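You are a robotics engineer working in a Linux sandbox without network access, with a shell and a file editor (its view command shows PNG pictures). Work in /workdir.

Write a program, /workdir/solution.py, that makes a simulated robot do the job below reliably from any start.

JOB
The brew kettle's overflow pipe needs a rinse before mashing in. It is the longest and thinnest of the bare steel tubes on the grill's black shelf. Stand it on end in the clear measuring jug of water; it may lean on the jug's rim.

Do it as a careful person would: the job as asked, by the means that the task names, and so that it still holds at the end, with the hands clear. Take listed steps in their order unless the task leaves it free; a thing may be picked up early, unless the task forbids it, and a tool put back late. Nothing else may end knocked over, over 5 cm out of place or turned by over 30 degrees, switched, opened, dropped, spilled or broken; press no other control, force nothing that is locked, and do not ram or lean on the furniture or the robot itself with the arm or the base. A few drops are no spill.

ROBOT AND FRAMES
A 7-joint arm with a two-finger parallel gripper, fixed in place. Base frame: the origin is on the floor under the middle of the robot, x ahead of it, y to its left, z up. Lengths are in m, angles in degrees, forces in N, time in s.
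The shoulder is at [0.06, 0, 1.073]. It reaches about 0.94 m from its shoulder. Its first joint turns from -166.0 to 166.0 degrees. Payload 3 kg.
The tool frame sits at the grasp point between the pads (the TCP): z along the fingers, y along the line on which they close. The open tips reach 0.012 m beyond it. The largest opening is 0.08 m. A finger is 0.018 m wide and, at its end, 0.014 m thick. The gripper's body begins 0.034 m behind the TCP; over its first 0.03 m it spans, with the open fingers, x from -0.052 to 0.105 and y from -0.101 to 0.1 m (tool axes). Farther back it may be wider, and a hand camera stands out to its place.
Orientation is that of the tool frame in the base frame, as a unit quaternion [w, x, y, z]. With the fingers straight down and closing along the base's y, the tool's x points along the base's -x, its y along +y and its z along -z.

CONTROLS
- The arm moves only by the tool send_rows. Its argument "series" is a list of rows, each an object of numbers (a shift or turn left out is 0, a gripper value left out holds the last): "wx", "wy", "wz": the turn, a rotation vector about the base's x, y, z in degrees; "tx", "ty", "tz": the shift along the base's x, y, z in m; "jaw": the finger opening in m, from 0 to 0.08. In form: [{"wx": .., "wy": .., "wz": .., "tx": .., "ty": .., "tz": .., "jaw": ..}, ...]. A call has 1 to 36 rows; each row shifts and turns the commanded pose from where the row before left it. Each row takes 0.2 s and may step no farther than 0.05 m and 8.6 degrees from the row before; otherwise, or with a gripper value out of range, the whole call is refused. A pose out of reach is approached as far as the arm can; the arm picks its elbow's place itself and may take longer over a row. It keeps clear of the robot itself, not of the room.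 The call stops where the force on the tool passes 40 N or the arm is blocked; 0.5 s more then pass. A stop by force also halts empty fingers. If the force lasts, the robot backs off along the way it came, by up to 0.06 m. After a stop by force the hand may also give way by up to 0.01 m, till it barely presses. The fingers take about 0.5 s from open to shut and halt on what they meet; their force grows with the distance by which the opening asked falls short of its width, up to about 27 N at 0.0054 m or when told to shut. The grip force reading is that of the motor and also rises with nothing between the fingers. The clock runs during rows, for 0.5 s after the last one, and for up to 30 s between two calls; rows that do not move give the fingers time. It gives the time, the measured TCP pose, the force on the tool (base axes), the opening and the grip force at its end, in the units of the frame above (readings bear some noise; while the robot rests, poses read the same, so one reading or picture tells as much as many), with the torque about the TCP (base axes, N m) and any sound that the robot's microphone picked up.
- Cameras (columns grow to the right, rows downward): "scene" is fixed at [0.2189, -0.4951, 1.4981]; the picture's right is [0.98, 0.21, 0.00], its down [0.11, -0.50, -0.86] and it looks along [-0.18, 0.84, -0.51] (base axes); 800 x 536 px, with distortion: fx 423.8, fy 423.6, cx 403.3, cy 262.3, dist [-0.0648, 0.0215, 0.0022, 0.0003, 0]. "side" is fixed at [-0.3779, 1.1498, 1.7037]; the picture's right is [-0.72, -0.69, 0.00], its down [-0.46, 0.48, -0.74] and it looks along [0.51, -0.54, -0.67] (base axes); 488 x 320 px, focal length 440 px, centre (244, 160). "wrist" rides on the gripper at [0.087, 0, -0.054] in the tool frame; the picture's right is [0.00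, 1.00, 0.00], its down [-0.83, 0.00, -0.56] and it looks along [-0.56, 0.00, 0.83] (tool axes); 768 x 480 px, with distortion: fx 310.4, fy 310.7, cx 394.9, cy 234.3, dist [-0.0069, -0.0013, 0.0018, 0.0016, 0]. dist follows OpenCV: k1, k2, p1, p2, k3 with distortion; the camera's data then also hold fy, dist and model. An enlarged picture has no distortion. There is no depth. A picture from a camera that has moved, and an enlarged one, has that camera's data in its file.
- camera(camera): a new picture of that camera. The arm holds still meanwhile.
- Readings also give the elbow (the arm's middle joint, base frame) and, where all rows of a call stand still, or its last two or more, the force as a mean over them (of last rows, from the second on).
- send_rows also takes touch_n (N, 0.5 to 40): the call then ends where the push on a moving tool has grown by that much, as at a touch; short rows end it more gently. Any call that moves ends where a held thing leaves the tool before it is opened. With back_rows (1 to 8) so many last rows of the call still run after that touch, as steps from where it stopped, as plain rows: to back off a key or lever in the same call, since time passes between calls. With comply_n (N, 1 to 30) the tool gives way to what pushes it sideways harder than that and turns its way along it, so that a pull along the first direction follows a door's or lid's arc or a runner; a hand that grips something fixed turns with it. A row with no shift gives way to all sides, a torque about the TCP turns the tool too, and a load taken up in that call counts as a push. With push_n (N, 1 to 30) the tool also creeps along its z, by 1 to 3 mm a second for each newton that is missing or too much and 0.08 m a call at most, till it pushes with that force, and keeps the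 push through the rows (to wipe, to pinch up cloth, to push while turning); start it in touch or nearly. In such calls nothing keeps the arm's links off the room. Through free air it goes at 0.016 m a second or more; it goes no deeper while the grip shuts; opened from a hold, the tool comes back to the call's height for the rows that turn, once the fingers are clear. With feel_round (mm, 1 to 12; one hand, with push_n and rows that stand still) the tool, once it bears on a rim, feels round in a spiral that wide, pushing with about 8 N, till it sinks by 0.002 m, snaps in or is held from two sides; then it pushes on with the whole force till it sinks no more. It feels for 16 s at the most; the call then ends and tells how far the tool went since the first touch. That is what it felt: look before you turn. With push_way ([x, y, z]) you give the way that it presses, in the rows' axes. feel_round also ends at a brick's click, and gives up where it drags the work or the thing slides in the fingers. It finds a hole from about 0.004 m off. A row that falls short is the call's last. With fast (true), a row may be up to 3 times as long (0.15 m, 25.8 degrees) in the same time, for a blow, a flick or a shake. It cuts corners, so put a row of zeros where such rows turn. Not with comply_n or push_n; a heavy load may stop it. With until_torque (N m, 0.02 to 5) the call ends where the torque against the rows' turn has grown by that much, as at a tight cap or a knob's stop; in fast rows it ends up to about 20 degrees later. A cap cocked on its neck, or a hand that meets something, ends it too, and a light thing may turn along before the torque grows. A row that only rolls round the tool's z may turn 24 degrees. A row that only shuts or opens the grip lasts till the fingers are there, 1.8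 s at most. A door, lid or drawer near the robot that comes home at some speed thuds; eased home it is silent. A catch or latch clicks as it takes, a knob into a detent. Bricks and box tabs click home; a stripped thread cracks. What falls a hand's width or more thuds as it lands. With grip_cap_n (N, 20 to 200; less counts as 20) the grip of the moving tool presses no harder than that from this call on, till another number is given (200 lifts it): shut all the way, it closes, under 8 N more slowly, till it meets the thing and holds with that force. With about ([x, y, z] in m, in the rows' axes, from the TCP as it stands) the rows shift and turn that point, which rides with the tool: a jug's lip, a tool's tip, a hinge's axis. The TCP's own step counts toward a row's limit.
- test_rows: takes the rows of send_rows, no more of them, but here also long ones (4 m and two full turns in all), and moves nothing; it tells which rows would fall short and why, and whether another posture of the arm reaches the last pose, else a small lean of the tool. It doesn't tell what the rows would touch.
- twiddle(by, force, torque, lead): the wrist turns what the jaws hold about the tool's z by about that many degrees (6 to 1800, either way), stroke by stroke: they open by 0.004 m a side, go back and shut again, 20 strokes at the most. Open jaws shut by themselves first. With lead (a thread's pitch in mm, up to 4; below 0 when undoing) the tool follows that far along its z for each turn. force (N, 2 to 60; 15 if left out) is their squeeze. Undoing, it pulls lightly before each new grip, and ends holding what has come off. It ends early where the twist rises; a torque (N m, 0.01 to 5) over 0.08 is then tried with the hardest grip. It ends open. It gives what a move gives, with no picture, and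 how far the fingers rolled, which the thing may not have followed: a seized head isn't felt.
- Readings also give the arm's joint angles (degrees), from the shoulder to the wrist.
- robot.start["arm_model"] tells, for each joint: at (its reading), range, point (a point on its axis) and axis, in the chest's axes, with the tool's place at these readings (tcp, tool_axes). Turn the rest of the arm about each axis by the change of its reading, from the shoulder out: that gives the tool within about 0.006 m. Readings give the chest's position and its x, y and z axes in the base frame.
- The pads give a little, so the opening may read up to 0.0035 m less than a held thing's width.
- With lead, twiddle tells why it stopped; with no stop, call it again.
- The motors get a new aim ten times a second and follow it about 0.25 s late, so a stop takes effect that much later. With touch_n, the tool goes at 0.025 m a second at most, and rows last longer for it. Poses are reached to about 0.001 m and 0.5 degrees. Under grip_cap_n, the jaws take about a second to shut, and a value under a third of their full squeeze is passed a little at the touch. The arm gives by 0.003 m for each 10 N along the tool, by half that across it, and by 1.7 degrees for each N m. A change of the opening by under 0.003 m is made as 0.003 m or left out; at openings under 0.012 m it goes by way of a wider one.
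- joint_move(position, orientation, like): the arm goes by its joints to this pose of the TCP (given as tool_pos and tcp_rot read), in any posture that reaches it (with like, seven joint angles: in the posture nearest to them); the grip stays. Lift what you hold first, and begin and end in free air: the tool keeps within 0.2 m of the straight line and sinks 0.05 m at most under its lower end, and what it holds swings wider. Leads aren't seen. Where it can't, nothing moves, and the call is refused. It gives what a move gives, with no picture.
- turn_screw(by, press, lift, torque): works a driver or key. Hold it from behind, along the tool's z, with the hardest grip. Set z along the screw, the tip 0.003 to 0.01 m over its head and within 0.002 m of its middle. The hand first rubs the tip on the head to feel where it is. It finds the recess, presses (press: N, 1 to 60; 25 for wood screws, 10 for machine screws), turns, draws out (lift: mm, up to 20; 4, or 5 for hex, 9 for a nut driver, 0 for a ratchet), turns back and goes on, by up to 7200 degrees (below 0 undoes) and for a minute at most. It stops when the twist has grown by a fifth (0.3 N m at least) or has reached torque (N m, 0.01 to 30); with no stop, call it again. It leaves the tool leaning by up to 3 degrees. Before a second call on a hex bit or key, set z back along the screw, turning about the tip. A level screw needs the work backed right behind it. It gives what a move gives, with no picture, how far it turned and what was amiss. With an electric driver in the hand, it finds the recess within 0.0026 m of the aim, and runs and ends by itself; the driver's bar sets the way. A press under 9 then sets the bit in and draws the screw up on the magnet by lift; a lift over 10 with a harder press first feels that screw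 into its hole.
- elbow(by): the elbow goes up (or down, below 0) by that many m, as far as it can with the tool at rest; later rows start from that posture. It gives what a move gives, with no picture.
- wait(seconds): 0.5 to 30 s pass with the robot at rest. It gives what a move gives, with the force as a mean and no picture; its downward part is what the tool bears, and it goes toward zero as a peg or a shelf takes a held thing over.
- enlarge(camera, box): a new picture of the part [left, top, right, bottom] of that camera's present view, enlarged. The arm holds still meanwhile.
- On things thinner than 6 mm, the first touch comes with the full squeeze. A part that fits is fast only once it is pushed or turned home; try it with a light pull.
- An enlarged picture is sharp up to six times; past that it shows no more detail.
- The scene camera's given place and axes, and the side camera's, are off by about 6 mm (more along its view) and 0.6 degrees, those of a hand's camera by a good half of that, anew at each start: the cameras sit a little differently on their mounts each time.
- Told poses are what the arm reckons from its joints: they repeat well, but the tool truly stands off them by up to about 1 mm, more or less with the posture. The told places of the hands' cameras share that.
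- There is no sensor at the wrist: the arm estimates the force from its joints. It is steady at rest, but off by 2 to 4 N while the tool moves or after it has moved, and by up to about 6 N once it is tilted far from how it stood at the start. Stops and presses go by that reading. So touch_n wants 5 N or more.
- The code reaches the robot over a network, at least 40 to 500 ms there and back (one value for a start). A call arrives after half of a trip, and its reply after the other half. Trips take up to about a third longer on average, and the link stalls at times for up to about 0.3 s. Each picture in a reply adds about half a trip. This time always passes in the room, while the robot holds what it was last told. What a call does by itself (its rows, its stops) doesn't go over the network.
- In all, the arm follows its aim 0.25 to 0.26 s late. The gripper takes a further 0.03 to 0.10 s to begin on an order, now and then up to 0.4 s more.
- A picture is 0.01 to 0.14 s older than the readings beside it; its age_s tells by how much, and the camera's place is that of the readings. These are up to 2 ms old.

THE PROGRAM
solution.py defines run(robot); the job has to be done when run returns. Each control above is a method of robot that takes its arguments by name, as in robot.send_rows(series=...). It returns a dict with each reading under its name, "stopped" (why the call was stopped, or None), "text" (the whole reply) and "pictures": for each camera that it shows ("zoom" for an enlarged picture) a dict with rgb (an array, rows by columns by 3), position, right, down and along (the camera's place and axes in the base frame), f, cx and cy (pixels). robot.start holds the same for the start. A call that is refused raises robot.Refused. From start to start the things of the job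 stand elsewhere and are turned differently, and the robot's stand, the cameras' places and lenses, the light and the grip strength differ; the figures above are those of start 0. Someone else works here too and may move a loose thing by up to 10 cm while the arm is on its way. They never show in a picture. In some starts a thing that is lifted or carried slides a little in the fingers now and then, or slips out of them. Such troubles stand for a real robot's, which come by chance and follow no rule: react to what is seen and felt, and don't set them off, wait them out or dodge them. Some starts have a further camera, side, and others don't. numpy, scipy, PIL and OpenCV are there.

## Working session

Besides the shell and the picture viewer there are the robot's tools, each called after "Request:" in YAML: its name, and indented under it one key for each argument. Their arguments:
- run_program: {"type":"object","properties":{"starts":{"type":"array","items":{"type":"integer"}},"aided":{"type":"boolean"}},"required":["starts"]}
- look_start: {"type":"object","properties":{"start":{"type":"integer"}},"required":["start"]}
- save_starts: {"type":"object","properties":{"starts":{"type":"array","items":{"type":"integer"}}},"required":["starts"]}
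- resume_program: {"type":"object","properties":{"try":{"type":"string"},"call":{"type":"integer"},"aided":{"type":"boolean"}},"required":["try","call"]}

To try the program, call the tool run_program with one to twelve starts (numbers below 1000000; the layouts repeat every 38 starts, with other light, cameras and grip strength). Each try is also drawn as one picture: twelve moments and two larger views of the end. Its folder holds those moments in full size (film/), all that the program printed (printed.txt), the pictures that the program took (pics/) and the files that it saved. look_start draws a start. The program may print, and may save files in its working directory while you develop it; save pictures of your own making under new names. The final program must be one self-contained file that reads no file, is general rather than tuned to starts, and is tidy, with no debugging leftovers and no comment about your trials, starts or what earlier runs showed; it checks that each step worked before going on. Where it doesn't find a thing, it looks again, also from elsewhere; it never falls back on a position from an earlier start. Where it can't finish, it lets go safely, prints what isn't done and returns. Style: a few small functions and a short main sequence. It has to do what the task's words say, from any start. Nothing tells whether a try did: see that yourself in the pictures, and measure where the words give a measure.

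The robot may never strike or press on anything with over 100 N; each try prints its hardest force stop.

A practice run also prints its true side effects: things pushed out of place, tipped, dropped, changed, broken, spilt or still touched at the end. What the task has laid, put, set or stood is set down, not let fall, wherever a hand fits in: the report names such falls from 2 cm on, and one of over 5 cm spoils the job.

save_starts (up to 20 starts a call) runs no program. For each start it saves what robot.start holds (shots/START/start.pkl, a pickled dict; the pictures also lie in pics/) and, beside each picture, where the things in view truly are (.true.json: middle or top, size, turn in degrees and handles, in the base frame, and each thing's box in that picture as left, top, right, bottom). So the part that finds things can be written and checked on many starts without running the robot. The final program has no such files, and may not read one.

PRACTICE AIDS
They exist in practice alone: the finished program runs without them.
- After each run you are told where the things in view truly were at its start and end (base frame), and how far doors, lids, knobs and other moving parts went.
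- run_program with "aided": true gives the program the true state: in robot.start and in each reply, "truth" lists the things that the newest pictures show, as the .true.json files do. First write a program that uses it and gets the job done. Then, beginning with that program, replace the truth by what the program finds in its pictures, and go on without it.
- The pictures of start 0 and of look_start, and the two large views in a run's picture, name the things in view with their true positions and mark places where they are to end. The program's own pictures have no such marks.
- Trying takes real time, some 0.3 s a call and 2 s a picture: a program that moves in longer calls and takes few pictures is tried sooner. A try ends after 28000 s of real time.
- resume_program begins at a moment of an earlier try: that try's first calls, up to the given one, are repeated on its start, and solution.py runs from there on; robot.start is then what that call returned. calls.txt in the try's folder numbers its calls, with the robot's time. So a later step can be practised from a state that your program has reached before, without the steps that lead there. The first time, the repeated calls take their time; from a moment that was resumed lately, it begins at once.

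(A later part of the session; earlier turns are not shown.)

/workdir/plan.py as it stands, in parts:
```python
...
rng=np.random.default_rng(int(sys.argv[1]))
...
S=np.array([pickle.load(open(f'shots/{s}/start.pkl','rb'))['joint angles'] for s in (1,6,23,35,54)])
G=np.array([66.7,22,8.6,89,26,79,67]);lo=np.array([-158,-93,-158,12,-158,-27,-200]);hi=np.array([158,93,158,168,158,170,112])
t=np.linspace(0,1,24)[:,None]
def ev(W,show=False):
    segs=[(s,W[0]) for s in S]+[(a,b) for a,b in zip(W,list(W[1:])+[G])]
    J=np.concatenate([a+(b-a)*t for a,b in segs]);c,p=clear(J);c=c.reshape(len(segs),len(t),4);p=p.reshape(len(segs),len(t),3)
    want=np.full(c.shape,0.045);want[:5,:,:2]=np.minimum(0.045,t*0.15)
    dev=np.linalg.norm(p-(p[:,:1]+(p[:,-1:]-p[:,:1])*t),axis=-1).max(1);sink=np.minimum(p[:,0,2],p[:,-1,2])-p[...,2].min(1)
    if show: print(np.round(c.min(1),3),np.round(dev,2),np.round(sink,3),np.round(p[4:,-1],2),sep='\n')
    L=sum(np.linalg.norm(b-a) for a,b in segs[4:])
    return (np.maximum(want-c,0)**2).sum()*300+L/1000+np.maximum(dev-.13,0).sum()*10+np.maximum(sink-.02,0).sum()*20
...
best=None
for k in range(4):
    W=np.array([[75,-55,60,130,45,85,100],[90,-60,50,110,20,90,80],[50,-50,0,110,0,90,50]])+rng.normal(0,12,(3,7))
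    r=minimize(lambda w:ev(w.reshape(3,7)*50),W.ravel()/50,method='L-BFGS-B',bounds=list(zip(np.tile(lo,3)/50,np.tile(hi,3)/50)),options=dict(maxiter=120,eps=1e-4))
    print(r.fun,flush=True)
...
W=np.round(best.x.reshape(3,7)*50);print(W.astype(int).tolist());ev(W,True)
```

```bash
cd /workdir; cat > aided2.py <<'E'
import numpy as np, pickle, time
from scipy.spatial.transform import Rotation as Rot
UP=np.array([0,0,1.])
LOG=[]
def unit(v): return np.asarray(v,float)/np.linalg.norm(v)
def level(deg): return np.array([np.cos(np.radians(deg)),np.sin(np.radians(deg)),0])
def rot(r):
    w,x,y,z=r['tcp_rot']; return Rot.from_quat([x,y,z,w])
class Arm:
    def __init__(s,robot): s.robot=robot; s.st=robot.start; s.T={}
    @property
    def p(s): return np.array(s.st['tool_pos'])
    @property
    def R(s): return rot(s.st)
    def log(s):
        r=s.st
        s.T.update({t['name']:t for t in r.get('truth',[])})
        P=s.T.get('overflow pipe');J=s.T.get('measuring jug')
        LOG.append(' '.join(map(str,[r['time'],np.round(r['tool_pos'],3),r['finger_gap'],r['grip_force'],P['centre'],P['tilt'],np.round(s.R.inv().apply(P['centre']-s.p)*1000),J['centre'],(r['stopped'] or '')[:40],'SHORT' if 'short' in r['text'] else ''])))
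        open('log.txt','w').write('\n'.join(LOG))
    def send(s,rows,**k):
        s.st=s.robot.send_rows(series=rows,**k); s.log(); return s.st
    def rows(s,p,R=None,jaw=None,step=0.03,turn=6,w=None):
        d=np.array(p)-s.p
        if w is None: w=np.zeros(3) if R is None else (R*s.R.inv()).as_rotvec(degrees=True)
        n=int(max(2,np.ceil(np.linalg.norm(d)/step),np.ceil(np.linalg.norm(w)/turn)))
        row=dict(zip(['tx','ty','tz','wx','wy','wz'],map(float,np.r_[d,w]/n)))
        if jaw is not None: row['jaw']=jaw
        return [row]*n
    def go(s,*a,chunk=36,**k):
        rows=s.rows(*a,**k)+[{}]
        for i in range(0,len(rows),chunk): r=s.send(rows[i:i+chunk])
        return r
    def joints(s,j):
        m=s.robot.start['arm_model']; p=np.array(m['tcp']); R=Rot.from_matrix(np.array(m['tool_axes']).T)
        for a,at,q,ax in reversed(list(zip(j,m['at'],m['point'],m['axis']))):
            T=Rot.from_rotvec(np.radians(a-at)*unit(ax)); p=T.apply(p-q)+q; R=T*R
        x,y,z,w=R.as_quat()
        s.st=s.robot.joint_move(position=(p+s.st['chest position']).tolist(),orientation=[w,x,y,z],like=j); s.log(); LOG.append(str(s.st['joint angles']))
def tool(yaw,tilt):
    return Rot.from_euler('z',yaw,degrees=True)*Rot.from_euler('y',180-tilt,degrees=True)
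A=np.radians(TILT)
def holding(d,toward):
    e=unit(toward-d*(toward@d)); z=e*np.cos(A)+d*np.sin(A); x=-d*np.cos(A)+e*np.sin(A)
    return Rot.from_matrix(np.c_[x,np.cross(z,x),z])
def run(robot):
    arm=Arm(robot); arm.log()
    if 'short' in robot.test_rows(series=arm.rows([0.15,0.64,1.08],tool(0,-30)))['text']:
        LOG.append('unhook')
        for j in [[89,-52,83,70,-40,124,112],[78,-62,6,74,16,77,83],[68,-14,-37,61,30,85,64],[67,22,9,89,26,79,67]]: arm.joints(j)
    arm.go([0.15,0.64,1.08],tool(0,-30))
    T=arm.T
    c=np.array(T['overflow pipe']['centre']); d=level(T['overflow pipe']['yaw']-90)
    arm.go(c+[0,0,0.22],tool(-16,-30))
    c=np.array(T['overflow pipe']['centre']); d=level(T['overflow pipe']['yaw']-90)
    g=c-0.080*d; R=holding(d,-UP); z=R.apply([0,0,1])
    tcp=g-(0.006+0.009*np.tan(A))*z
    arm.go(tcp+[0,0,0.05],R,jaw=0.03)
    arm.go(tcp+[0,0,0.005],R,step=0.015)
    arm.send([{'tz':-0.0015}]*8,touch_n=6)
    arm.send([{'jaw':0.0}])
    for i in range(3): arm.go(arm.p+[0,0,0.015],step=0.01)
    arm.go([0.18,0.6,0.9],chunk=2)
    arm.go(arm.p,w=np.array([0,0,180.]),chunk=4)
    J=T['measuring jug']; j=np.array(J['centre'])-0.014*level(J['yaw']); j[2]=0.69
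    L=np.radians(28); h=level(90); d=np.sin(L)*h-np.cos(L)*UP
    R=holding(d,level(0))
    tip=j+h*0.028+[0,0,0.008]
    gt=arm.R.inv().apply(T['overflow pipe']['centre']-arm.p)
    tcp=tip-d*0.11-R.apply(gt)
    arm.go([tcp[0],0.6,tcp[2]+0.17],R,chunk=4)
    arm.go(tcp+[0,0,0.17],R)
    arm.go(tcp,R,step=0.015,chunk=3)
    arm.send([{'jaw':0.016},{},{'jaw':0.022},{},{'jaw':0.028},{},{'jaw':0.034},{}])
    arm.go(arm.p-0.08*R.apply([0,0,1]),step=0.015)
E
sed 's/TILT/0/' aided2.py > solution.py
```

```text
(no output)
```

Request:
run_program:
  starts: [1,5,10,23,35,54]
  aided: true

```text
start 1: the program ran to its end; ended at 64 s after 40 calls; force stops 0; side effects: none; picture: runs/012_start1/film.png
truly, at the start (base frame, m): overflow pipe middle [0.104, 0.638, 0.696], turned 74.0 degrees; measuring jug middle [0.233, 0.788, 0.762], turned 0.0 degrees
truly, at the end (base frame, m): overflow pipe middle [0.212, 0.769, 0.79], turned -111.0 degrees; measuring jug middle [0.235, 0.79, 0.762], turned -2.0 degrees; overflow inlet middle [0.083, 0.665, 0.703], turned -108.0 degrees; pipe collar middle [0.044, 0.712, 0.699], turned -112.0 degrees; pipe nut middle [0.032, 0.752, 0.694], turned -90.0 degrees; bagged spring middle [0.108, 0.548, 0.701], turned -173.0 degrees; paper wad middle [0.211, 0.902, 0.715], turned -70.0 degrees; mash plate middle [0.119, 0.494, 0.696], turned -90.0 degrees; brew sheet middle [0.089, 1.001, 0.69], its own corners [[-0.057, 1.099, 0.683], [-0.042, 0.884, 0.684], [0.236, 0.903, 0.69], [0.22, 1.118, 0.69]], 100% lying open; tablet middle [0.056, 1.045, 0.695], turned -92.0 degrees; spray bottle trigger middle [0.293, 0.381, 0.915], turned to -0.0 degrees (shut 0.0, open 20.0); tablet button middle [-0.043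, 1.049, 0.7], slid to -0.0 (shut 0.0, open 0.001); spray bottle middle [0.288, 0.345, 0.825], turned -98.0 degrees
truly, parts that move: capper lever turns from 0 (shut) to 80 (open) degrees: -0 at the start, -0 to -0 on the way, -0 at the end; spray bottle trigger turns from 0 (shut) to 20 (open) degrees: -0 at the start, -0 to -0 on the way, -0 at the end; tablet button slides from 0 (shut) to 1 (open) mm: -0 at the start, -0 to -0 on the way, -0 at the end; rear lid clip turns from 0 (shut) to 148 (open) degrees: -0 at the start, -0 to -0 on the way, -0 at the end; right lid clip turns from 0 (shut) to 148 (open) degrees: -0 at the start, -0 to -0 on the way, -0 at the end

start 5: the program ran to its end; ended at 66 s after 36 calls; force stops 0; side effects: none; picture: runs/012_start5/film.png
truly, at the start (base frame, m): overflow pipe middle [0.104, 0.638, 0.696], turned 74.0 degrees; measuring jug middle [0.211, 0.791, 0.762], turned -176.0 degrees; spray bottle trigger middle [0.293, 0.381, 0.915], turned to -0.0 degrees (shut 0.0, open 20.0); spray bottle middle [0.288, 0.345, 0.825], turned -98.0 degrees; mash plate middle [0.119, 0.494, 0.696], turned -90.0 degrees; bagged spring middle [0.108, 0.548, 0.701], turned -173.0 degrees; overflow inlet middle [0.083, 0.665, 0.703], turned -108.0 degrees
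truly, at the end (base frame, m): overflow pipe middle [0.22, 0.774, 0.79], turned -111.0 degrees; measuring jug middle [0.212, 0.793, 0.762], turned -177.0 degrees; overflow inlet middle [0.083, 0.665, 0.703], turned -107.0 degrees; pipe collar middle [0.043, 0.712, 0.699], turned -112.0 degrees; pipe nut middle [0.032, 0.752, 0.694], turned -90.0 degrees; paper wad middle [0.211, 0.902, 0.715], turned -70.0 degrees; bagged spring middle [0.108, 0.548, 0.701], turned -173.0 degrees; mash plate middle [0.119, 0.494, 0.696], turned -90.0 degrees; brew sheet middle [0.089, 1.001, 0.69], its own corners [[-0.057, 1.099, 0.683], [-0.042, 0.884, 0.684], [0.236, 0.903, 0.69], [0.22, 1.118, 0.69]], 100% lying open; tablet middle [0.056, 1.045, 0.695], turned -92.0 degrees; spray bottle trigger middle [0.293, 0.381, 0.915], turned to -0.0 degrees (shut 0.0, open 20.0); tablet button middle [-0.043, 1.049, 0.7], slid to -0.0 (shut 0.0, open 0.001); spray bottle middle [0.288, 0.345, 0.825], turned -98.0 degrees
truly, parts that move: spray bottle trigger turns from 0 (shut) to 20 (open) degrees: -0 at the start, -0 to -0 on the way, -0 at the end; tablet button slides from 0 (shut) to 1 (open) mm: -0 at the start, -0 to -0 on the way, -0 at the end; rear lid clip turns from 0 (shut) to 148 (open) degrees: -0 at the start, -0 to -0 on the way, -0 at the end; right lid clip turns from 0 (shut) to 148 (open) degrees: -0 at the start, -0 to -0 on the way, -0 at the end

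start 10: the program ran to its end; ended at 48 s after 36 calls; force stops 0; side effects: none; picture: runs/012_start10/film.png
truly, at the start (base frame, m): overflow pipe middle [0.104, 0.588, 0.696], turned 74.0 degrees; measuring jug middle [0.195, 0.73, 0.762], turned 0.0 degrees; grain bowl middle [-0.471, 0.501, 0.79], turned -75.0 degrees
truly, at the end (base frame, m): overflow pipe middle [0.173, 0.709, 0.79], turned -112.0 degrees; measuring jug middle [0.195, 0.731, 0.762], turned -1.0 degrees; overflow inlet middle [0.083, 0.615, 0.703], turned -108.0 degrees; pipe collar middle [0.043, 0.662, 0.699], turned -112.0 degrees; pipe nut middle [0.032, 0.702, 0.694], turned -90.0 degrees; bagged spring middle [0.108, 0.498, 0.701], turned -173.0 degrees; paper wad middle [0.211, 0.852, 0.715], turned -70.0 degrees; mash plate middle [0.119, 0.444, 0.696], turned -90.0 degrees; brew sheet middle [0.089, 0.951, 0.69], its own corners [[-0.057, 1.049, 0.683], [-0.042, 0.834, 0.684], [0.236, 0.853, 0.69], [0.22, 1.068, 0.69]], 100% lying open; tablet middle [0.056, 0.995, 0.695], turned -92.0 degrees; spray bottle trigger middle [0.293, 0.331, 0.915], turned to -0.0 degrees (shut 0.0, open 20.0); spray bottle middle [0.288, 0.295, 0.825], turned -98.0 degrees
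truly, parts that move: spray bottle trigger turns from 0 (shut) to 20 (open) degrees: -0 at the start, -0 to -0 on the way, -0 at the end; tablet button slides from 0 (shut) to 1 (open) mm: -0 at the start, -0 to -0 on the way, -0 at the end; rear lid clip turns from 0 (shut) to 148 (open) degrees: -0 at the start, -0 to -0 on the way, -0 at the end; right lid clip turns from 0 (shut) to 148 (open) degrees: -0 at the start, -0 to -0 on the way, -0 at the end

start 23: the program crashed; ended at 1 s after 2 calls; force stops 0; side effects: none; picture: runs/012_start23/film.png
truly, at the start (base frame, m): overflow pipe middle [0.154, 0.638, 0.696], turned 74.0 degrees; measuring jug middle [0.245, 0.78, 0.762], turned 0.0 degrees
truly, at the end (base frame, m): overflow pipe middle [0.154, 0.638, 0.696], turned 74.0 degrees; measuring jug middle [0.245, 0.78, 0.762], turned 0.0 degrees
Traceback (most recent call last):
  File "solution.py", line 50, in run
    for j in [[89,-52,83,70,-40,124,112],[78,-62,6,74,16,77,83],[68,-14,-37,61,30,85,64],[67,22,9,89,26,79,67]]: arm.joints(j)
                                                                                                                 ~~~~~~~~~~^^^
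  File "solution.py", line 39, in joints
    s.st=s.robot.joint_move(position=(p+s.st['chest position']).tolist(),orientation=[w,x,y,z],like=j); s.log(); LOG.append(str(s.st['joint angles']))
         ~~~~~~~~~~~~~~~~~~^^^^^^^^^^^^^^^^^^^^^^^^^^^^^^^^^^^^^^^^^^^^^^^^^^^^^^^^^^^^^^^^^^^^^^^^^^^
Refused: it found no way there; nothing moved

start 35: the program crashed; ended at 0 s after 2 calls; force stops 0; side effects: none; picture: runs/012_start35/film.png
truly, at the start (base frame, m): overflow pipe middle [0.154, 0.588, 0.696], turned 74.0 degrees; measuring jug middle [0.245, 0.73, 0.762], turned 0.0 degrees
truly, at the end (base frame, m): overflow pipe middle [0.154, 0.588, 0.696], turned 74.0 degrees; measuring jug middle [0.245, 0.73, 0.762], turned 0.0 degrees
Traceback (most recent call last):
  File "solution.py", line 50, in run
    for j in [[89,-52,83,70,-40,124,112],[78,-62,6,74,16,77,83],[68,-14,-37,61,30,85,64],[67,22,9,89,26,79,67]]: arm.joints(j)
                                                                                                                 ~~~~~~~~~~^^^
  File "solution.py", line 39, in joints
    s.st=s.robot.joint_move(position=(p+s.st['chest position']).tolist(),orientation=[w,x,y,z],like=j); s.log(); LOG.append(str(s.st['joint angles']))
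         ~~~~~~~~~~~~~~~~~~^^^^^^^^^^^^^^^^^^^^^^^^^^^^^^^^^^^^^^^^^^^^^^^^^^^^^^^^^^^^^^^^^^^^^^^^^^^
Refused: it found no way there; nothing moved

start 54: the program ran to its end; ended at 69 s after 40 calls; force stops 0; side effects: none; picture: runs/012_start54/film.png
truly, at the start (base frame, m): overflow pipe middle [0.104, 0.588, 0.696], turned 74.0 degrees; measuring jug middle [0.195, 0.73, 0.762], turned 0.0 degrees
truly, at the end (base frame, m): overflow pipe middle [0.175, 0.709, 0.79], turned -111.0 degrees; measuring jug middle [0.196, 0.731, 0.762], turned 0.0 degrees; overflow inlet middle [0.083, 0.615, 0.703], turned -107.0 degrees; pipe collar middle [0.043, 0.662, 0.699], turned -112.0 degrees; bagged spring middle [0.108, 0.498, 0.701], turned -173.0 degrees; paper wad middle [0.211, 0.852, 0.715], turned -70.0 degrees; mash plate middle [0.119, 0.444, 0.696], turned -90.0 degrees; brew sheet middle [0.089, 0.951, 0.69], its own corners [[-0.057, 1.049, 0.683], [-0.042, 0.834, 0.684], [0.236, 0.853, 0.69], [0.22, 1.068, 0.69]], 100% lying open; tablet middle [0.056, 0.995, 0.695], turned -92.0 degrees; spray bottle trigger middle [0.293, 0.331, 0.915], turned to -0.0 degrees (shut 0.0, open 20.0); spray bottle middle [0.288, 0.295, 0.825], turned -98.0 degrees
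truly, parts that move: spray bottle trigger turns from 0 (shut) to 20 (open) degrees: -0 at the start, -0 to -0 on the way, -0 at the end; tablet button slides from 0 (shut) to 1 (open) mm: -0 at the start, -0 to -0 on the way, -0 at the end; rear lid clip turns from 0 (shut) to 148 (open) degrees: -0 at the start, -0 to -0 on the way, -0 at the end; right lid clip turns from 0 (shut) to 148 (open) degrees: -0 at the start, -0 to -0 on the way, -0 at the end
```

```bash
cd /workdir; for s in 1 5 10 54; do echo == $s; python3 - <<E
import re
last=None
for l in open('runs/012_start$s/log.txt'):
    m=re.findall(r'\[([^\]]*)\]',l)
    if len(m)<4: print(l.strip()); continue
    g=float(l.split(']')[1].split()[0])
    if g>0.02: continue
    v=[float(x) for x in m[2].split()]
    if last is None or max(abs(a-b) for a,b in zip(v,last))>1.5: print(l.strip()); last=v
E
done
```

```text
== 1
unhook
[89.1, -50.1, 85.1, 69.6, -41.7, 125.2, 113.2]
[76.2, -62.1, 5.2, 73.9, 18.2, 77.5, 82.0]
[67.1, -13.9, -36.4, 61.1, 30.4, 84.9, 63.8]
[66.4, 21.9, 9.6, 89.0, 25.7, 79.0, 67.0]
22.5 [0.027 0.66  0.702] 0.0112 33.2 [0.104, 0.638, 0.696] 90 [-80.   0.   6.] [0.233, 0.788, 0.762]
33.0 [0.176 0.599 0.9  ] 0.0165 33.1 [0.253, 0.587, 0.896] 88 [-75. -22.   3.] [0.233, 0.788, 0.762]
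34.4 [0.18 0.6  0.9 ] 0.0112 32.7 [0.246, 0.642, 0.899] 86 [-78.   0.   0.] [0.233, 0.788, 0.762]
== 5
14.2 [0.028 0.66  0.702] 0.0112 39.8 [0.104, 0.638, 0.696] 90 [-79.  -1.   7.] [0.211, 0.791, 0.762]
27.7 [0.175 0.6   0.899] 0.0151 40.0 [0.253, 0.591, 0.897] 87 [-76. -18.   2.] [0.211, 0.791, 0.762]
29.6 [0.18  0.601 0.9  ] 0.0112 39.6 [0.245, 0.642, 0.898] 87 [-77.   0.   2.] [0.211, 0.791, 0.762]
56.1 [0.223 0.732 0.906] 0.0112 39.7 [0.226, 0.769, 0.837] 152 [-79.  -0.   2.] [0.211, 0.791, 0.762]
== 10
11.7 [0.027 0.61  0.702] 0.0112 42.7 [0.104, 0.588, 0.696] 90 [-80.   0.   6.] [0.195, 0.73, 0.762]
18.2 [0.141 0.602 0.861] 0.0112 43.3 [0.22, 0.579, 0.855] 90 [-82.  -0.   7.] [0.195, 0.73, 0.762]
21.3 [0.174 0.599 0.9  ] 0.0168 43.0 [0.252, 0.583, 0.895] 89 [-75. -24.   5.] [0.195, 0.73, 0.762]
22.7 [0.18 0.6  0.9 ] 0.0112 42.9 [0.247, 0.642, 0.902] 84 [-79.   1.  -2.] [0.195, 0.73, 0.762]
46.4 [0.179 0.671 0.877] 0.0162 0.2 [0.174, 0.713, 0.793] 151 [-93.   4.   0.] [0.195, 0.731, 0.762]  SHORT
48.4 [0.103 0.67  0.865] 0.0162 0.0 [0.173, 0.709, 0.79] 148 [-81.   2.  74.] [0.195, 0.731, 0.762]
== 54
unhook
[-90.8, 43.5, -86.9, 69.0, -48.7, 129.1, 117.2]
[76.0, -62.1, 5.1, 73.7, 18.3, 77.7, 81.8]
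[66.9, -13.7, -36.7, 60.8, 31.1, 85.4, 63.6]
[66.6, 22.1, 9.5, 88.9, 25.8, 79.0, 67.2]
31.1 [0.028 0.611 0.702] 0.0116 25.3 [0.104, 0.588, 0.696] 90 [-80.  -1.   5.] [0.195, 0.73, 0.762]
41.1 [0.177 0.6   0.901] 0.0182 24.9 [0.253, 0.582, 0.896] 90 [-74. -27.   5.] [0.195, 0.73, 0.762]
42.5 [0.18 0.6  0.9 ] 0.0116 25.3 [0.247, 0.641, 0.902] 84 [-78.  -0.  -2.] [0.195, 0.73, 0.762]
56.8 [0.183 0.6   1.035] 0.0116 25.0 [0.182, 0.638, 0.968] 151 [-76.  -2.  -1.] [0.195, 0.73, 0.762]
63.9 [0.183 0.671 0.875] 0.0116 24.6 [0.179, 0.71, 0.808] 149 [-78.  -2.  -2.] [0.195, 0.73, 0.762]
67.0 [0.181 0.67  0.876] 0.0165 0.1 [0.177, 0.711, 0.794] 151 [-92.   5.   1.] [0.196, 0.731, 0.762]  SHORT
69.0 [0.104 0.669 0.864] 0.0165 0.1 [0.175, 0.709, 0.79] 148 [-81.   1.  75.] [0.196, 0.731, 0.762]
```

```bash
cd /workdir; python3 - <<'E'
s=open('plan.py').read()
s=s.replace("want[:5,:,:2]=np.minimum(0.045,t*0.15)","want[:5,:,:2]=np.minimum(0.05,c[:5,:1,:2]+t[None]*0.12);want[5:,:,:2]=0.06")
s=s.replace("W=np.array([[75,-55,60,130,45,85,100],[90,-60,50,110,20,90,80],[50,-50,0,110,0,90,50]])+rng.normal(0,12,(3,7))","W=np.array([[70,-48,65,125,30,85,105],[89,-52,83,70,-40,124,105],[78,-62,6,74,16,77,83],[68,-14,-37,61,30,85,64]])+rng.normal(0,4,(4,7))")
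s=s.replace("reshape(3,7)","reshape(4,7)").replace("np.tile(lo,3)","np.tile(lo,4)").replace("np.tile(hi,3)","np.tile(hi,4)").replace("range(4):","range(3):").replace("+L/1000","+(L+3*np.linalg.norm(W[0]-S.mean(0)))/1000").replace("170,112]","170,105]")
open('plan.py','w').write(s)
E
export OMP_NUM_THREADS=1; (timeout 550 python3 plan.py 1 > p1.txt &  timeout 550 python3 plan.py 2 > p2.txt; wait); cat p1.txt p2.txt
```

```text
1.9082322193030081
1.7780582182381734
1.4365808859604752
[[33, -34, 126, 91, 47, 70, 104], [76, -44, 58, 57, -30, 113, 103], [88, -67, 9, 70, 18, 80, 82], [68, -15, -40, 67, 32, 81, 61]]
[[0.009 0.061 0.038 0.189]
 [0.024 0.036 0.038 0.237]
 [0.006 0.05  0.038 0.214]
 [0.002 0.008 0.038 0.25 ]
 [0.023 0.023 0.038 0.245]
 [0.099 0.08  0.036 0.269]
 [0.121 0.077 0.053 0.269]
 [0.116 0.066 0.053 0.29 ]
 [0.115 0.06  0.05  0.29 ]]
[0.1  0.08 0.08 0.08 0.08 0.13 0.05 0.13 0.12]
[0.02  0.005 0.017 0.    0.001 0.    0.    0.    0.   ]
[[-0.63  0.07  1.04]
 [-0.28  0.03  1.62]
 [-0.09 -0.14  1.76]
 [ 0.47  0.24  1.63]
 [ 0.15  0.64  1.08]]
1.4861880451875877
1.4442994469883152
1.538248463484809
[[32, -34, 127, 91, 46, 71, 104], [74, -40, 64, 47, -34, 115, 104], [81, -77, 6, 68, 14, 84, 76], [73, -12, -38, 63, 34, 85, 68]]
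[[0.009 0.061 0.037 0.189]
 [0.024 0.036 0.037 0.237]
 [0.006 0.05  0.037 0.214]
 [0.002 0.008 0.037 0.25 ]
 [0.023 0.023 0.037 0.245]
 [0.097 0.096 0.036 0.265]
 [0.119 0.096 0.053 0.265]
 [0.119 0.06  0.053 0.29 ]
 [0.115 0.059 0.053 0.29 ]]
[0.1  0.08 0.08 0.08 0.08 0.13 0.06 0.12 0.1 ]
[0.019 0.004 0.016 0.    0.001 0.    0.    0.    0.   ]
[[-0.62  0.07  1.04]
 [-0.28  0.01  1.65]
 [-0.09 -0.24  1.72]
 [ 0.42  0.31  1.63]
 [ 0.15  0.64  1.08]]
```

```bash
cd /workdir && ls && cat aided2.py && cat lib.py && cat kin.py
```

```text
aided1.py
aided2.py
kin.py
lib.py
mont.py
p1.txt
p2.txt
pics
plan.py
runs
shots
solution.py
start0
summ.py
t1.py
t2.py
t3.py
t4.py
t5.py
import numpy as np, pickle, time
from scipy.spatial.transform import Rotation as Rot
UP=np.array([0,0,1.])
LOG=[]
def unit(v): return np.asarray(v,float)/np.linalg.norm(v)
def level(deg): return np.array([np.cos(np.radians(deg)),np.sin(np.radians(deg)),0])
def rot(r):
    w,x,y,z=r['tcp_rot']; return Rot.from_quat([x,y,z,w])
class Arm:
    def __init__(s,robot): s.robot=robot; s.st=robot.start; s.T={}
    @property
    def p(s): return np.array(s.st['tool_pos'])
    @property
    def R(s): return rot(s.st)
    def log(s):
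        r=s.st
        s.T.update({t['name']:t for t in r.get('truth',[])})
        P=s.T.get('overflow pipe');J=s.T.get('measuring jug')
        LOG.append(' '.join(map(str,[r['time'],np.round(r['tool_pos'],3),r['finger_gap'],r['grip_force'],P['centre'],P['tilt'],np.round(s.R.inv().apply(P['centre']-s.p)*1000),J['centre'],(r['stopped'] or '')[:40],'SHORT' if 'short' in r['text'] else ''])))
        open('log.txt','w').write('\n'.join(LOG))
    def send(s,rows,**k):
        s.st=s.robot.send_rows(series=rows,**k); s.log(); return s.st
    def rows(s,p,R=None,jaw=None,step=0.03,turn=6,w=None):
        d=np.array(p)-s.p
        if w is None: w=np.zeros(3) if R is None else (R*s.R.inv()).as_rotvec(degrees=True)
        n=int(max(2,np.ceil(np.linalg.norm(d)/step),np.ceil(np.linalg.norm(w)/turn)))
        row=dict(zip(['tx','ty','tz','wx','wy','wz'],map(float,np.r_[d,w]/n)))
        if jaw is not None: row['jaw']=jaw
        return [row]*n
    def go(s,*a,chunk=36,**k):
        rows=s.rows(*a,**k)+[{}]
        for i in range(0,len(rows),chunk): r=s.send(rows[i:i+chunk])
        return r
    def joints(s,j):
        m=s.robot.start['arm_model']; p=np.array(m['tcp']); R=Rot.from_matrix(np.array(m['tool_axes']).T)
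        for a,at,q,ax in reversed(list(zip(j,m['at'],m['point'],m['axis']))):
            T=Rot.from_rotvec(np.radians(a-at)*unit(ax)); p=T.apply(p-q)+q; R=T*R
        x,y,z,w=R.as_quat()
        s.st=s.robot.joint_move(position=(p+s.st['chest position']).tolist(),orientation=[w,x,y,z],like=j); s.log(); LOG.append(str(s.st['joint angles']))
def tool(yaw,tilt):
    return Rot.from_euler('z',yaw,degrees=True)*Rot.from_euler('y',180-tilt,degrees=True)
A=np.radians(TILT)
def holding(d,toward):
    e=unit(toward-d*(toward@d)); z=e*np.cos(A)+d*np.sin(A); x=-d*np.cos(A)+e*np.sin(A)
    return Rot.from_matrix(np.c_[x,np.cross(z,x),z])
def run(robot):
    arm=Arm(robot); arm.log()
    if 'short' in robot.test_rows(series=arm.rows([0.15,0.64,1.08],tool(0,-30)))['text']:
        LOG.append('unhook')
        for j in [[89,-52,83,70,-40,124,112],[78,-62,6,74,16,77,83],[68,-14,-37,61,30,85,64],[67,22,9,89,26,79,67]]: arm.joints(j)
    arm.go([0.15,0.64,1.08],tool(0,-30))
    T=arm.T
    c=np.array(T['overflow pipe']['centre']); d=level(T['overflow pipe']['yaw']-90)
    arm.go(c+[0,0,0.22],tool(-16,-30))
    c=np.array(T['overflow pipe']['centre']); d=level(T['overflow pipe']['yaw']-90)
    g=c-0.080*d; R=holding(d,-UP); z=R.apply([0,0,1])
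    tcp=g-(0.006+0.009*np.tan(A))*z
    arm.go(tcp+[0,0,0.05],R,jaw=0.03)
    arm.go(tcp+[0,0,0.005],R,step=0.015)
    arm.send([{'tz':-0.0015}]*8,touch_n=6)
    arm.send([{'jaw':0.0}])
    for i in range(3): arm.go(arm.p+[0,0,0.015],step=0.01)
    arm.go([0.18,0.6,0.9],chunk=2)
    arm.go(arm.p,w=np.array([0,0,180.]),chunk=4)
    J=T['measuring jug']; j=np.array(J['centre'])-0.014*level(J['yaw']); j[2]=0.69
    L=np.radians(28); h=level(90); d=np.sin(L)*h-np.cos(L)*UP
    R=holding(d,level(0))
    tip=j+h*0.028+[0,0,0.008]
    gt=arm.R.inv().apply(T['overflow pipe']['centre']-arm.p)
    tcp=tip-d*0.11-R.apply(gt)
    arm.go([tcp[0],0.6,tcp[2]+0.17],R,chunk=4)
    arm.go(tcp+[0,0,0.17],R)
    arm.go(tcp,R,step=0.015,chunk=3)
    arm.send([{'jaw':0.016},{},{'jaw':0.022},{},{'jaw':0.028},{},{'jaw':0.034},{}])
    arm.go(arm.p-0.08*R.apply([0,0,1]),step=0.015)
import json,cv2,numpy as np
def load(f):
    f=f.replace('.png','')
    p=json.load(open(f+'.json')); p={k:(np.array(v) if isinstance(v,list) else v) for k,v in p.items()}
    p['rgb']=cv2.imread(f+'.png')[:,:,::-1].copy(); return p
def project(p,P):
    d=np.asarray(P,float)-p['position']
    z=d@p['along']; x=d@p['right']/z; y=d@p['down']/z
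    if p.get('dist') is not None:
        k1,k2,p1,p2,k3=p['dist']; r2=x*x+y*y; g=1+r2*(k1+r2*(k2+r2*k3))
        x,y=x*g+2*p1*x*y+p2*(r2+2*x*x), y*g+p1*(r2+2*y*y)+2*p2*x*y
    return np.stack([p['f']*x+p['cx'],p.get('fy',p['f'])*y+p['cy']],-1)
def ortho(p,z,x0,x1,y0,y1,res):
    X,Y=np.meshgrid(np.arange(x0,x1,res),np.arange(y0,y1,res),indexing='ij')
    uv=project(p,np.stack([X,Y,np.full_like(X,z)],-1)).astype(np.float32)
    return cv2.remap(p['rgb'],uv[...,0],uv[...,1],cv2.INTER_CUBIC)
def circ(c,r,z,n=90):
    a=np.linspace(0,2*np.pi,n,endpoint=False); return np.c_[c[0]+r*np.cos(a),c[1]+r*np.sin(a),np.full(n,z)]
def draw(im,p,P,col=(255,0,0),s=1):
    for u in project(p,P): cv2.circle(im,tuple(np.round((u+0.5)*s-0.5).astype(int)),1,col,-1)
def ray(p,u):
    K=np.array([[p['f'],0,p['cx']],[0,p.get('fy',p['f']),p['cy']],[0,0,1]])
    x,y=cv2.undistortPoints(np.array([[u]],float),K,p.get('dist'))[0,0]
    r=p['along']+x*p['right']+y*p['down'];return r/np.linalg.norm(r)
def tri(*o):
    A=np.zeros((3,3));B=np.zeros(3)
    for p,u in o:
        r=ray(p,u);M=np.eye(3)-np.outer(r,r);A+=M;B+=M@p['position']
    return np.linalg.solve(A,B)
import numpy as np
DH=[(0,0.333,0),(0,0,-90),(0,0.316,90),(0.0825,0,90),(-0.0825,0.384,-90),(0,0,90),(0.088,0,90)]
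def frames(j):
    q=np.radians([j[0],j[1],j[2],-j[3],j[4],180-j[5],j[6]+45]);T=np.eye(4);T[:3,3]=[0.06,0,0.74];out=[]
    for (a,d,al),t in zip(DH,q):
        al=np.radians(al);c,s,ca,sa=np.cos(t),np.sin(t),np.cos(al),np.sin(al)
        T=T@np.array([[c,-s,0,a],[s*ca,c*ca,-sa,-d*sa],[s*sa,c*sa,ca,d*ca],[0,0,0,1]]);out.append(T)
    c,s=np.cos(np.radians(135)),np.sin(np.radians(135))
    out.append(T@np.array([[c,-s,0,0],[s,c,0,0],[0,0,1,0.207],[0,0,0,1]]))
    return out
SP=[[(0,-.08,0,.06),(0,-.03,0,.065),(0,0,-.12,.065),(0,0,-.17,.065),(0,0,-.25,.08)],
[(0,0,.03,.06),(0,0,.08,.06),(0,-.12,0,.06),(0,-.17,0,.06)],
[(0,0,-.06,.055),(0,0,-.1,.06),(.08,.06,0,.055),(.08,.02,0,.055)],
[(0,0,.02,.055),(0,0,.06,.055),(-.08,.095,0,.06),(-.08,.06,0,.055)],
[(0,.03,0,.05),(0,.082,0,.05),(0,0,-.22,.055),(0,.052,-.18,.04),(0,.08,-.14,.03),(0,.085,-.11,.03),(0,.09,-.08,.03),(0,.095,-.05,.03)],
[(0,0,.009,.05),(.085,.035,0,.048),(.085,0,0,.048),(.085,-.015,0,.048),(.04,0,0,.05)],
[(0,0,.07,.048),(.04,.04,.08,.035)],
[(0,y,z,.03) for y in(-.075,-.04,0,.04,.075) for z in(-.06,-.08)]+[(0,.045,-.005,.018),(0,-.045,-.005,.018),(.095,0,-.065,.028),(.06,0,-.1,.015),(-.035,0,-.06,.02)]]
SP=[np.array(s) for s in SP]
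def spheres(j):
    return [np.c_[s[:,:3]@T[:3,:3].T+T[:3,3],s[:,3]] for s,T in zip(SP,frames(j))]
```

```bash
cd /workdir && ls runs runs/* | head -100; cat mont.py; cat plan.py
```

```text
runs:
003_start12
004_start4
005_start0
005_start1
005_start10
005_start11
005_start12
005_start2
005_start3
005_start5
005_start6
005_start7
005_start8
005_start9
006_start1
006_start6
007_start1
007_start16
007_start23
007_start32
007_start35
007_start6
008_start1
012_start1
012_start10
012_start23
012_start35
012_start5
012_start54

runs/003_start12:
calls.txt
film
film.png
pics
printed.txt
solution.py

runs/004_start4:
calls.txt
film
film.png
pics
printed.txt
solution.py

runs/005_start0:
calls.txt
film
film.png
pics
printed.txt
solution.py

runs/005_start1:
calls.txt
film
film.png
pics
printed.txt
solution.py

runs/005_start10:
calls.txt
film
film.png
pics
printed.txt
solution.py

runs/005_start11:
calls.txt
film
film.png
pics
printed.txt
solution.py

runs/005_start12:
calls.txt
film
film.png
pics
printed.txt
solution.py

runs/005_start2:
calls.txt
film
film.png
pics
printed.txt
solution.py

runs/005_start3:
calls.txt
film
film.png
pics
import sys,cv2,numpy as np
def mont(files,out,cols=3,w=None,labels=None):
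    ims=[cv2.imread(f) if isinstance(f,str) else f for f in files]
    if w: ims=[cv2.resize(i,(w,int(i.shape[0]*w/i.shape[1])),interpolation=cv2.INTER_AREA) for i in ims]
    H=max(i.shape[0] for i in ims);W=max(i.shape[1] for i in ims)
    rows=(len(ims)+cols-1)//cols
    M=np.zeros((rows*H,cols*W,3),np.uint8)
    for k,i in enumerate(ims):
        i=i.copy()
        if labels: cv2.putText(i,str(labels[k]),(5,20),0,0.6,(0,255,255),2)
        M[k//cols*H:k//cols*H+i.shape[0],k%cols*W:k%cols*W+i.shape[1]]=i
    cv2.imwrite(out,M)
if __name__=='__main__':
    mont(sys.argv[4:],sys.argv[1],int(sys.argv[2]),int(sys.argv[3]) or None,[f.split('/')[-3][-8:]+' '+f.split('/')[-1][:-4] if f.count('/')>1 else f for f in sys.argv[4:]])
import numpy as np,pickle,sys
from kin import DH,SP
rng=np.random.default_rng(int(sys.argv[1]))
def FR(J):
    q=np.radians(J*[1,1,1,-1,1,-1,1]+[0,0,0,0,0,180,45]);n=len(J);T=np.tile(np.eye(4),(n,1,1));T[:,:3,3]=[0.06,0,0.74];out=[]
    for i,(a,d,al) in enumerate(DH):
        al=np.radians(al);c,s,ca,sa=np.cos(q[:,i]),np.sin(q[:,i]),np.cos(al),np.sin(al);M=np.zeros((n,4,4))
        M[:,0,0]=c;M[:,0,1]=-s;M[:,0,3]=a;M[:,1,0]=s*ca;M[:,1,1]=c*ca;M[:,1,2]=-sa;M[:,1,3]=-d*sa;M[:,2,0]=s*sa;M[:,2,1]=c*sa;M[:,2,2]=ca;M[:,2,3]=d*ca;M[:,3,3]=1
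        T=T@M;out.append(T)
    c,s=np.cos(np.radians(135)),np.sin(np.radians(135))
    out.append(T@np.array([[c,-s,0,0],[s,c,0,0],[0,0,1,0.207],[0,0,0,1]]));return out
def box(P,lo,hi):
    q=np.maximum(np.array(lo)-P,P-np.array(hi));return np.linalg.norm(np.maximum(q,0),axis=-1)+np.minimum(q.max(-1),0)
def clear(J):
    F=FR(J);C=[np.einsum('nij,kj->nki',T[:,:3,:3],s[:,:3])+T[:,None,:3,3] for s,T in zip(SP,F)]
    A=np.concatenate(C[1:],1);r=np.concatenate([s[:,3] for s in SP[1:]])
    mast=np.hypot(np.hypot(A[...,0]+.16,A[...,1]-.168),np.maximum(A[...,2]-1.6,0))-.025-r
    head=box(A,(-.18,.06,1.47),(-.02,.27,1.63))-r
    env=np.minimum(box(A,(.35,.03,0),(1,1.4,1.18)),np.minimum(box(A,(-1.2,-1,0),(-.3,-.08,1.25)),box(A,(-1.2,-1,0),(1,1,.96))))-r
    H=np.concatenate(C[5:],1);hr=np.concatenate([s[:,3] for s in SP[5:]]);B=np.concatenate(C[:3],1);br=np.concatenate([s[:,3] for s in SP[:3]])
    se=np.linalg.norm(H[:,:,None]-B[:,None],axis=-1)-hr[:,None]-br
    return np.c_[mast.min(1),head.min(1),env.min(1),se.min((1,2))],F[-1][:,:3,3]
S=np.array([pickle.load(open(f'shots/{s}/start.pkl','rb'))['joint angles'] for s in (1,6,23,35,54)])
G=np.array([66.7,22,8.6,89,26,79,67]);lo=np.array([-158,-93,-158,12,-158,-27,-200]);hi=np.array([158,93,158,168,158,170,105])
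t=np.linspace(0,1,24)[:,None]
def ev(W,show=False):
    segs=[(s,W[0]) for s in S]+[(a,b) for a,b in zip(W,list(W[1:])+[G])]
    J=np.concatenate([a+(b-a)*t for a,b in segs]);c,p=clear(J);c=c.reshape(len(segs),len(t),4);p=p.reshape(len(segs),len(t),3)
    want=np.full(c.shape,0.045);want[:5,:,:2]=np.minimum(0.05,c[:5,:1,:2]+t[None]*0.12);want[5:,:,:2]=0.06
    dev=np.linalg.norm(p-(p[:,:1]+(p[:,-1:]-p[:,:1])*t),axis=-1).max(1);sink=np.minimum(p[:,0,2],p[:,-1,2])-p[...,2].min(1)
    if show: print(np.round(c.min(1),3),np.round(dev,2),np.round(sink,3),np.round(p[4:,-1],2),sep='\n')
    L=sum(np.linalg.norm(b-a) for a,b in segs[4:])
    return (np.maximum(want-c,0)**2).sum()*300+(L+3*np.linalg.norm(W[0]-S.mean(0)))/1000+np.maximum(dev-.13,0).sum()*10+np.maximum(sink-.02,0).sum()*20
from scipy.optimize import minimize
best=None
for k in range(3):
    W=np.array([[70,-48,65,125,30,85,105],[89,-52,83,70,-40,124,105],[78,-62,6,74,16,77,83],[68,-14,-37,61,30,85,64]])+rng.normal(0,4,(4,7))
    r=minimize(lambda w:ev(w.reshape(4,7)*50),W.ravel()/50,method='L-BFGS-B',bounds=list(zip(np.tile(lo,4)/50,np.tile(hi,4)/50)),options=dict(maxiter=120,eps=1e-4))
    print(r.fun,flush=True)
    if best is None or r.fun<best.fun: best=r
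W=np.round(best.x.reshape(4,7)*50);print(W.astype(int).tolist());ev(W,True)
```

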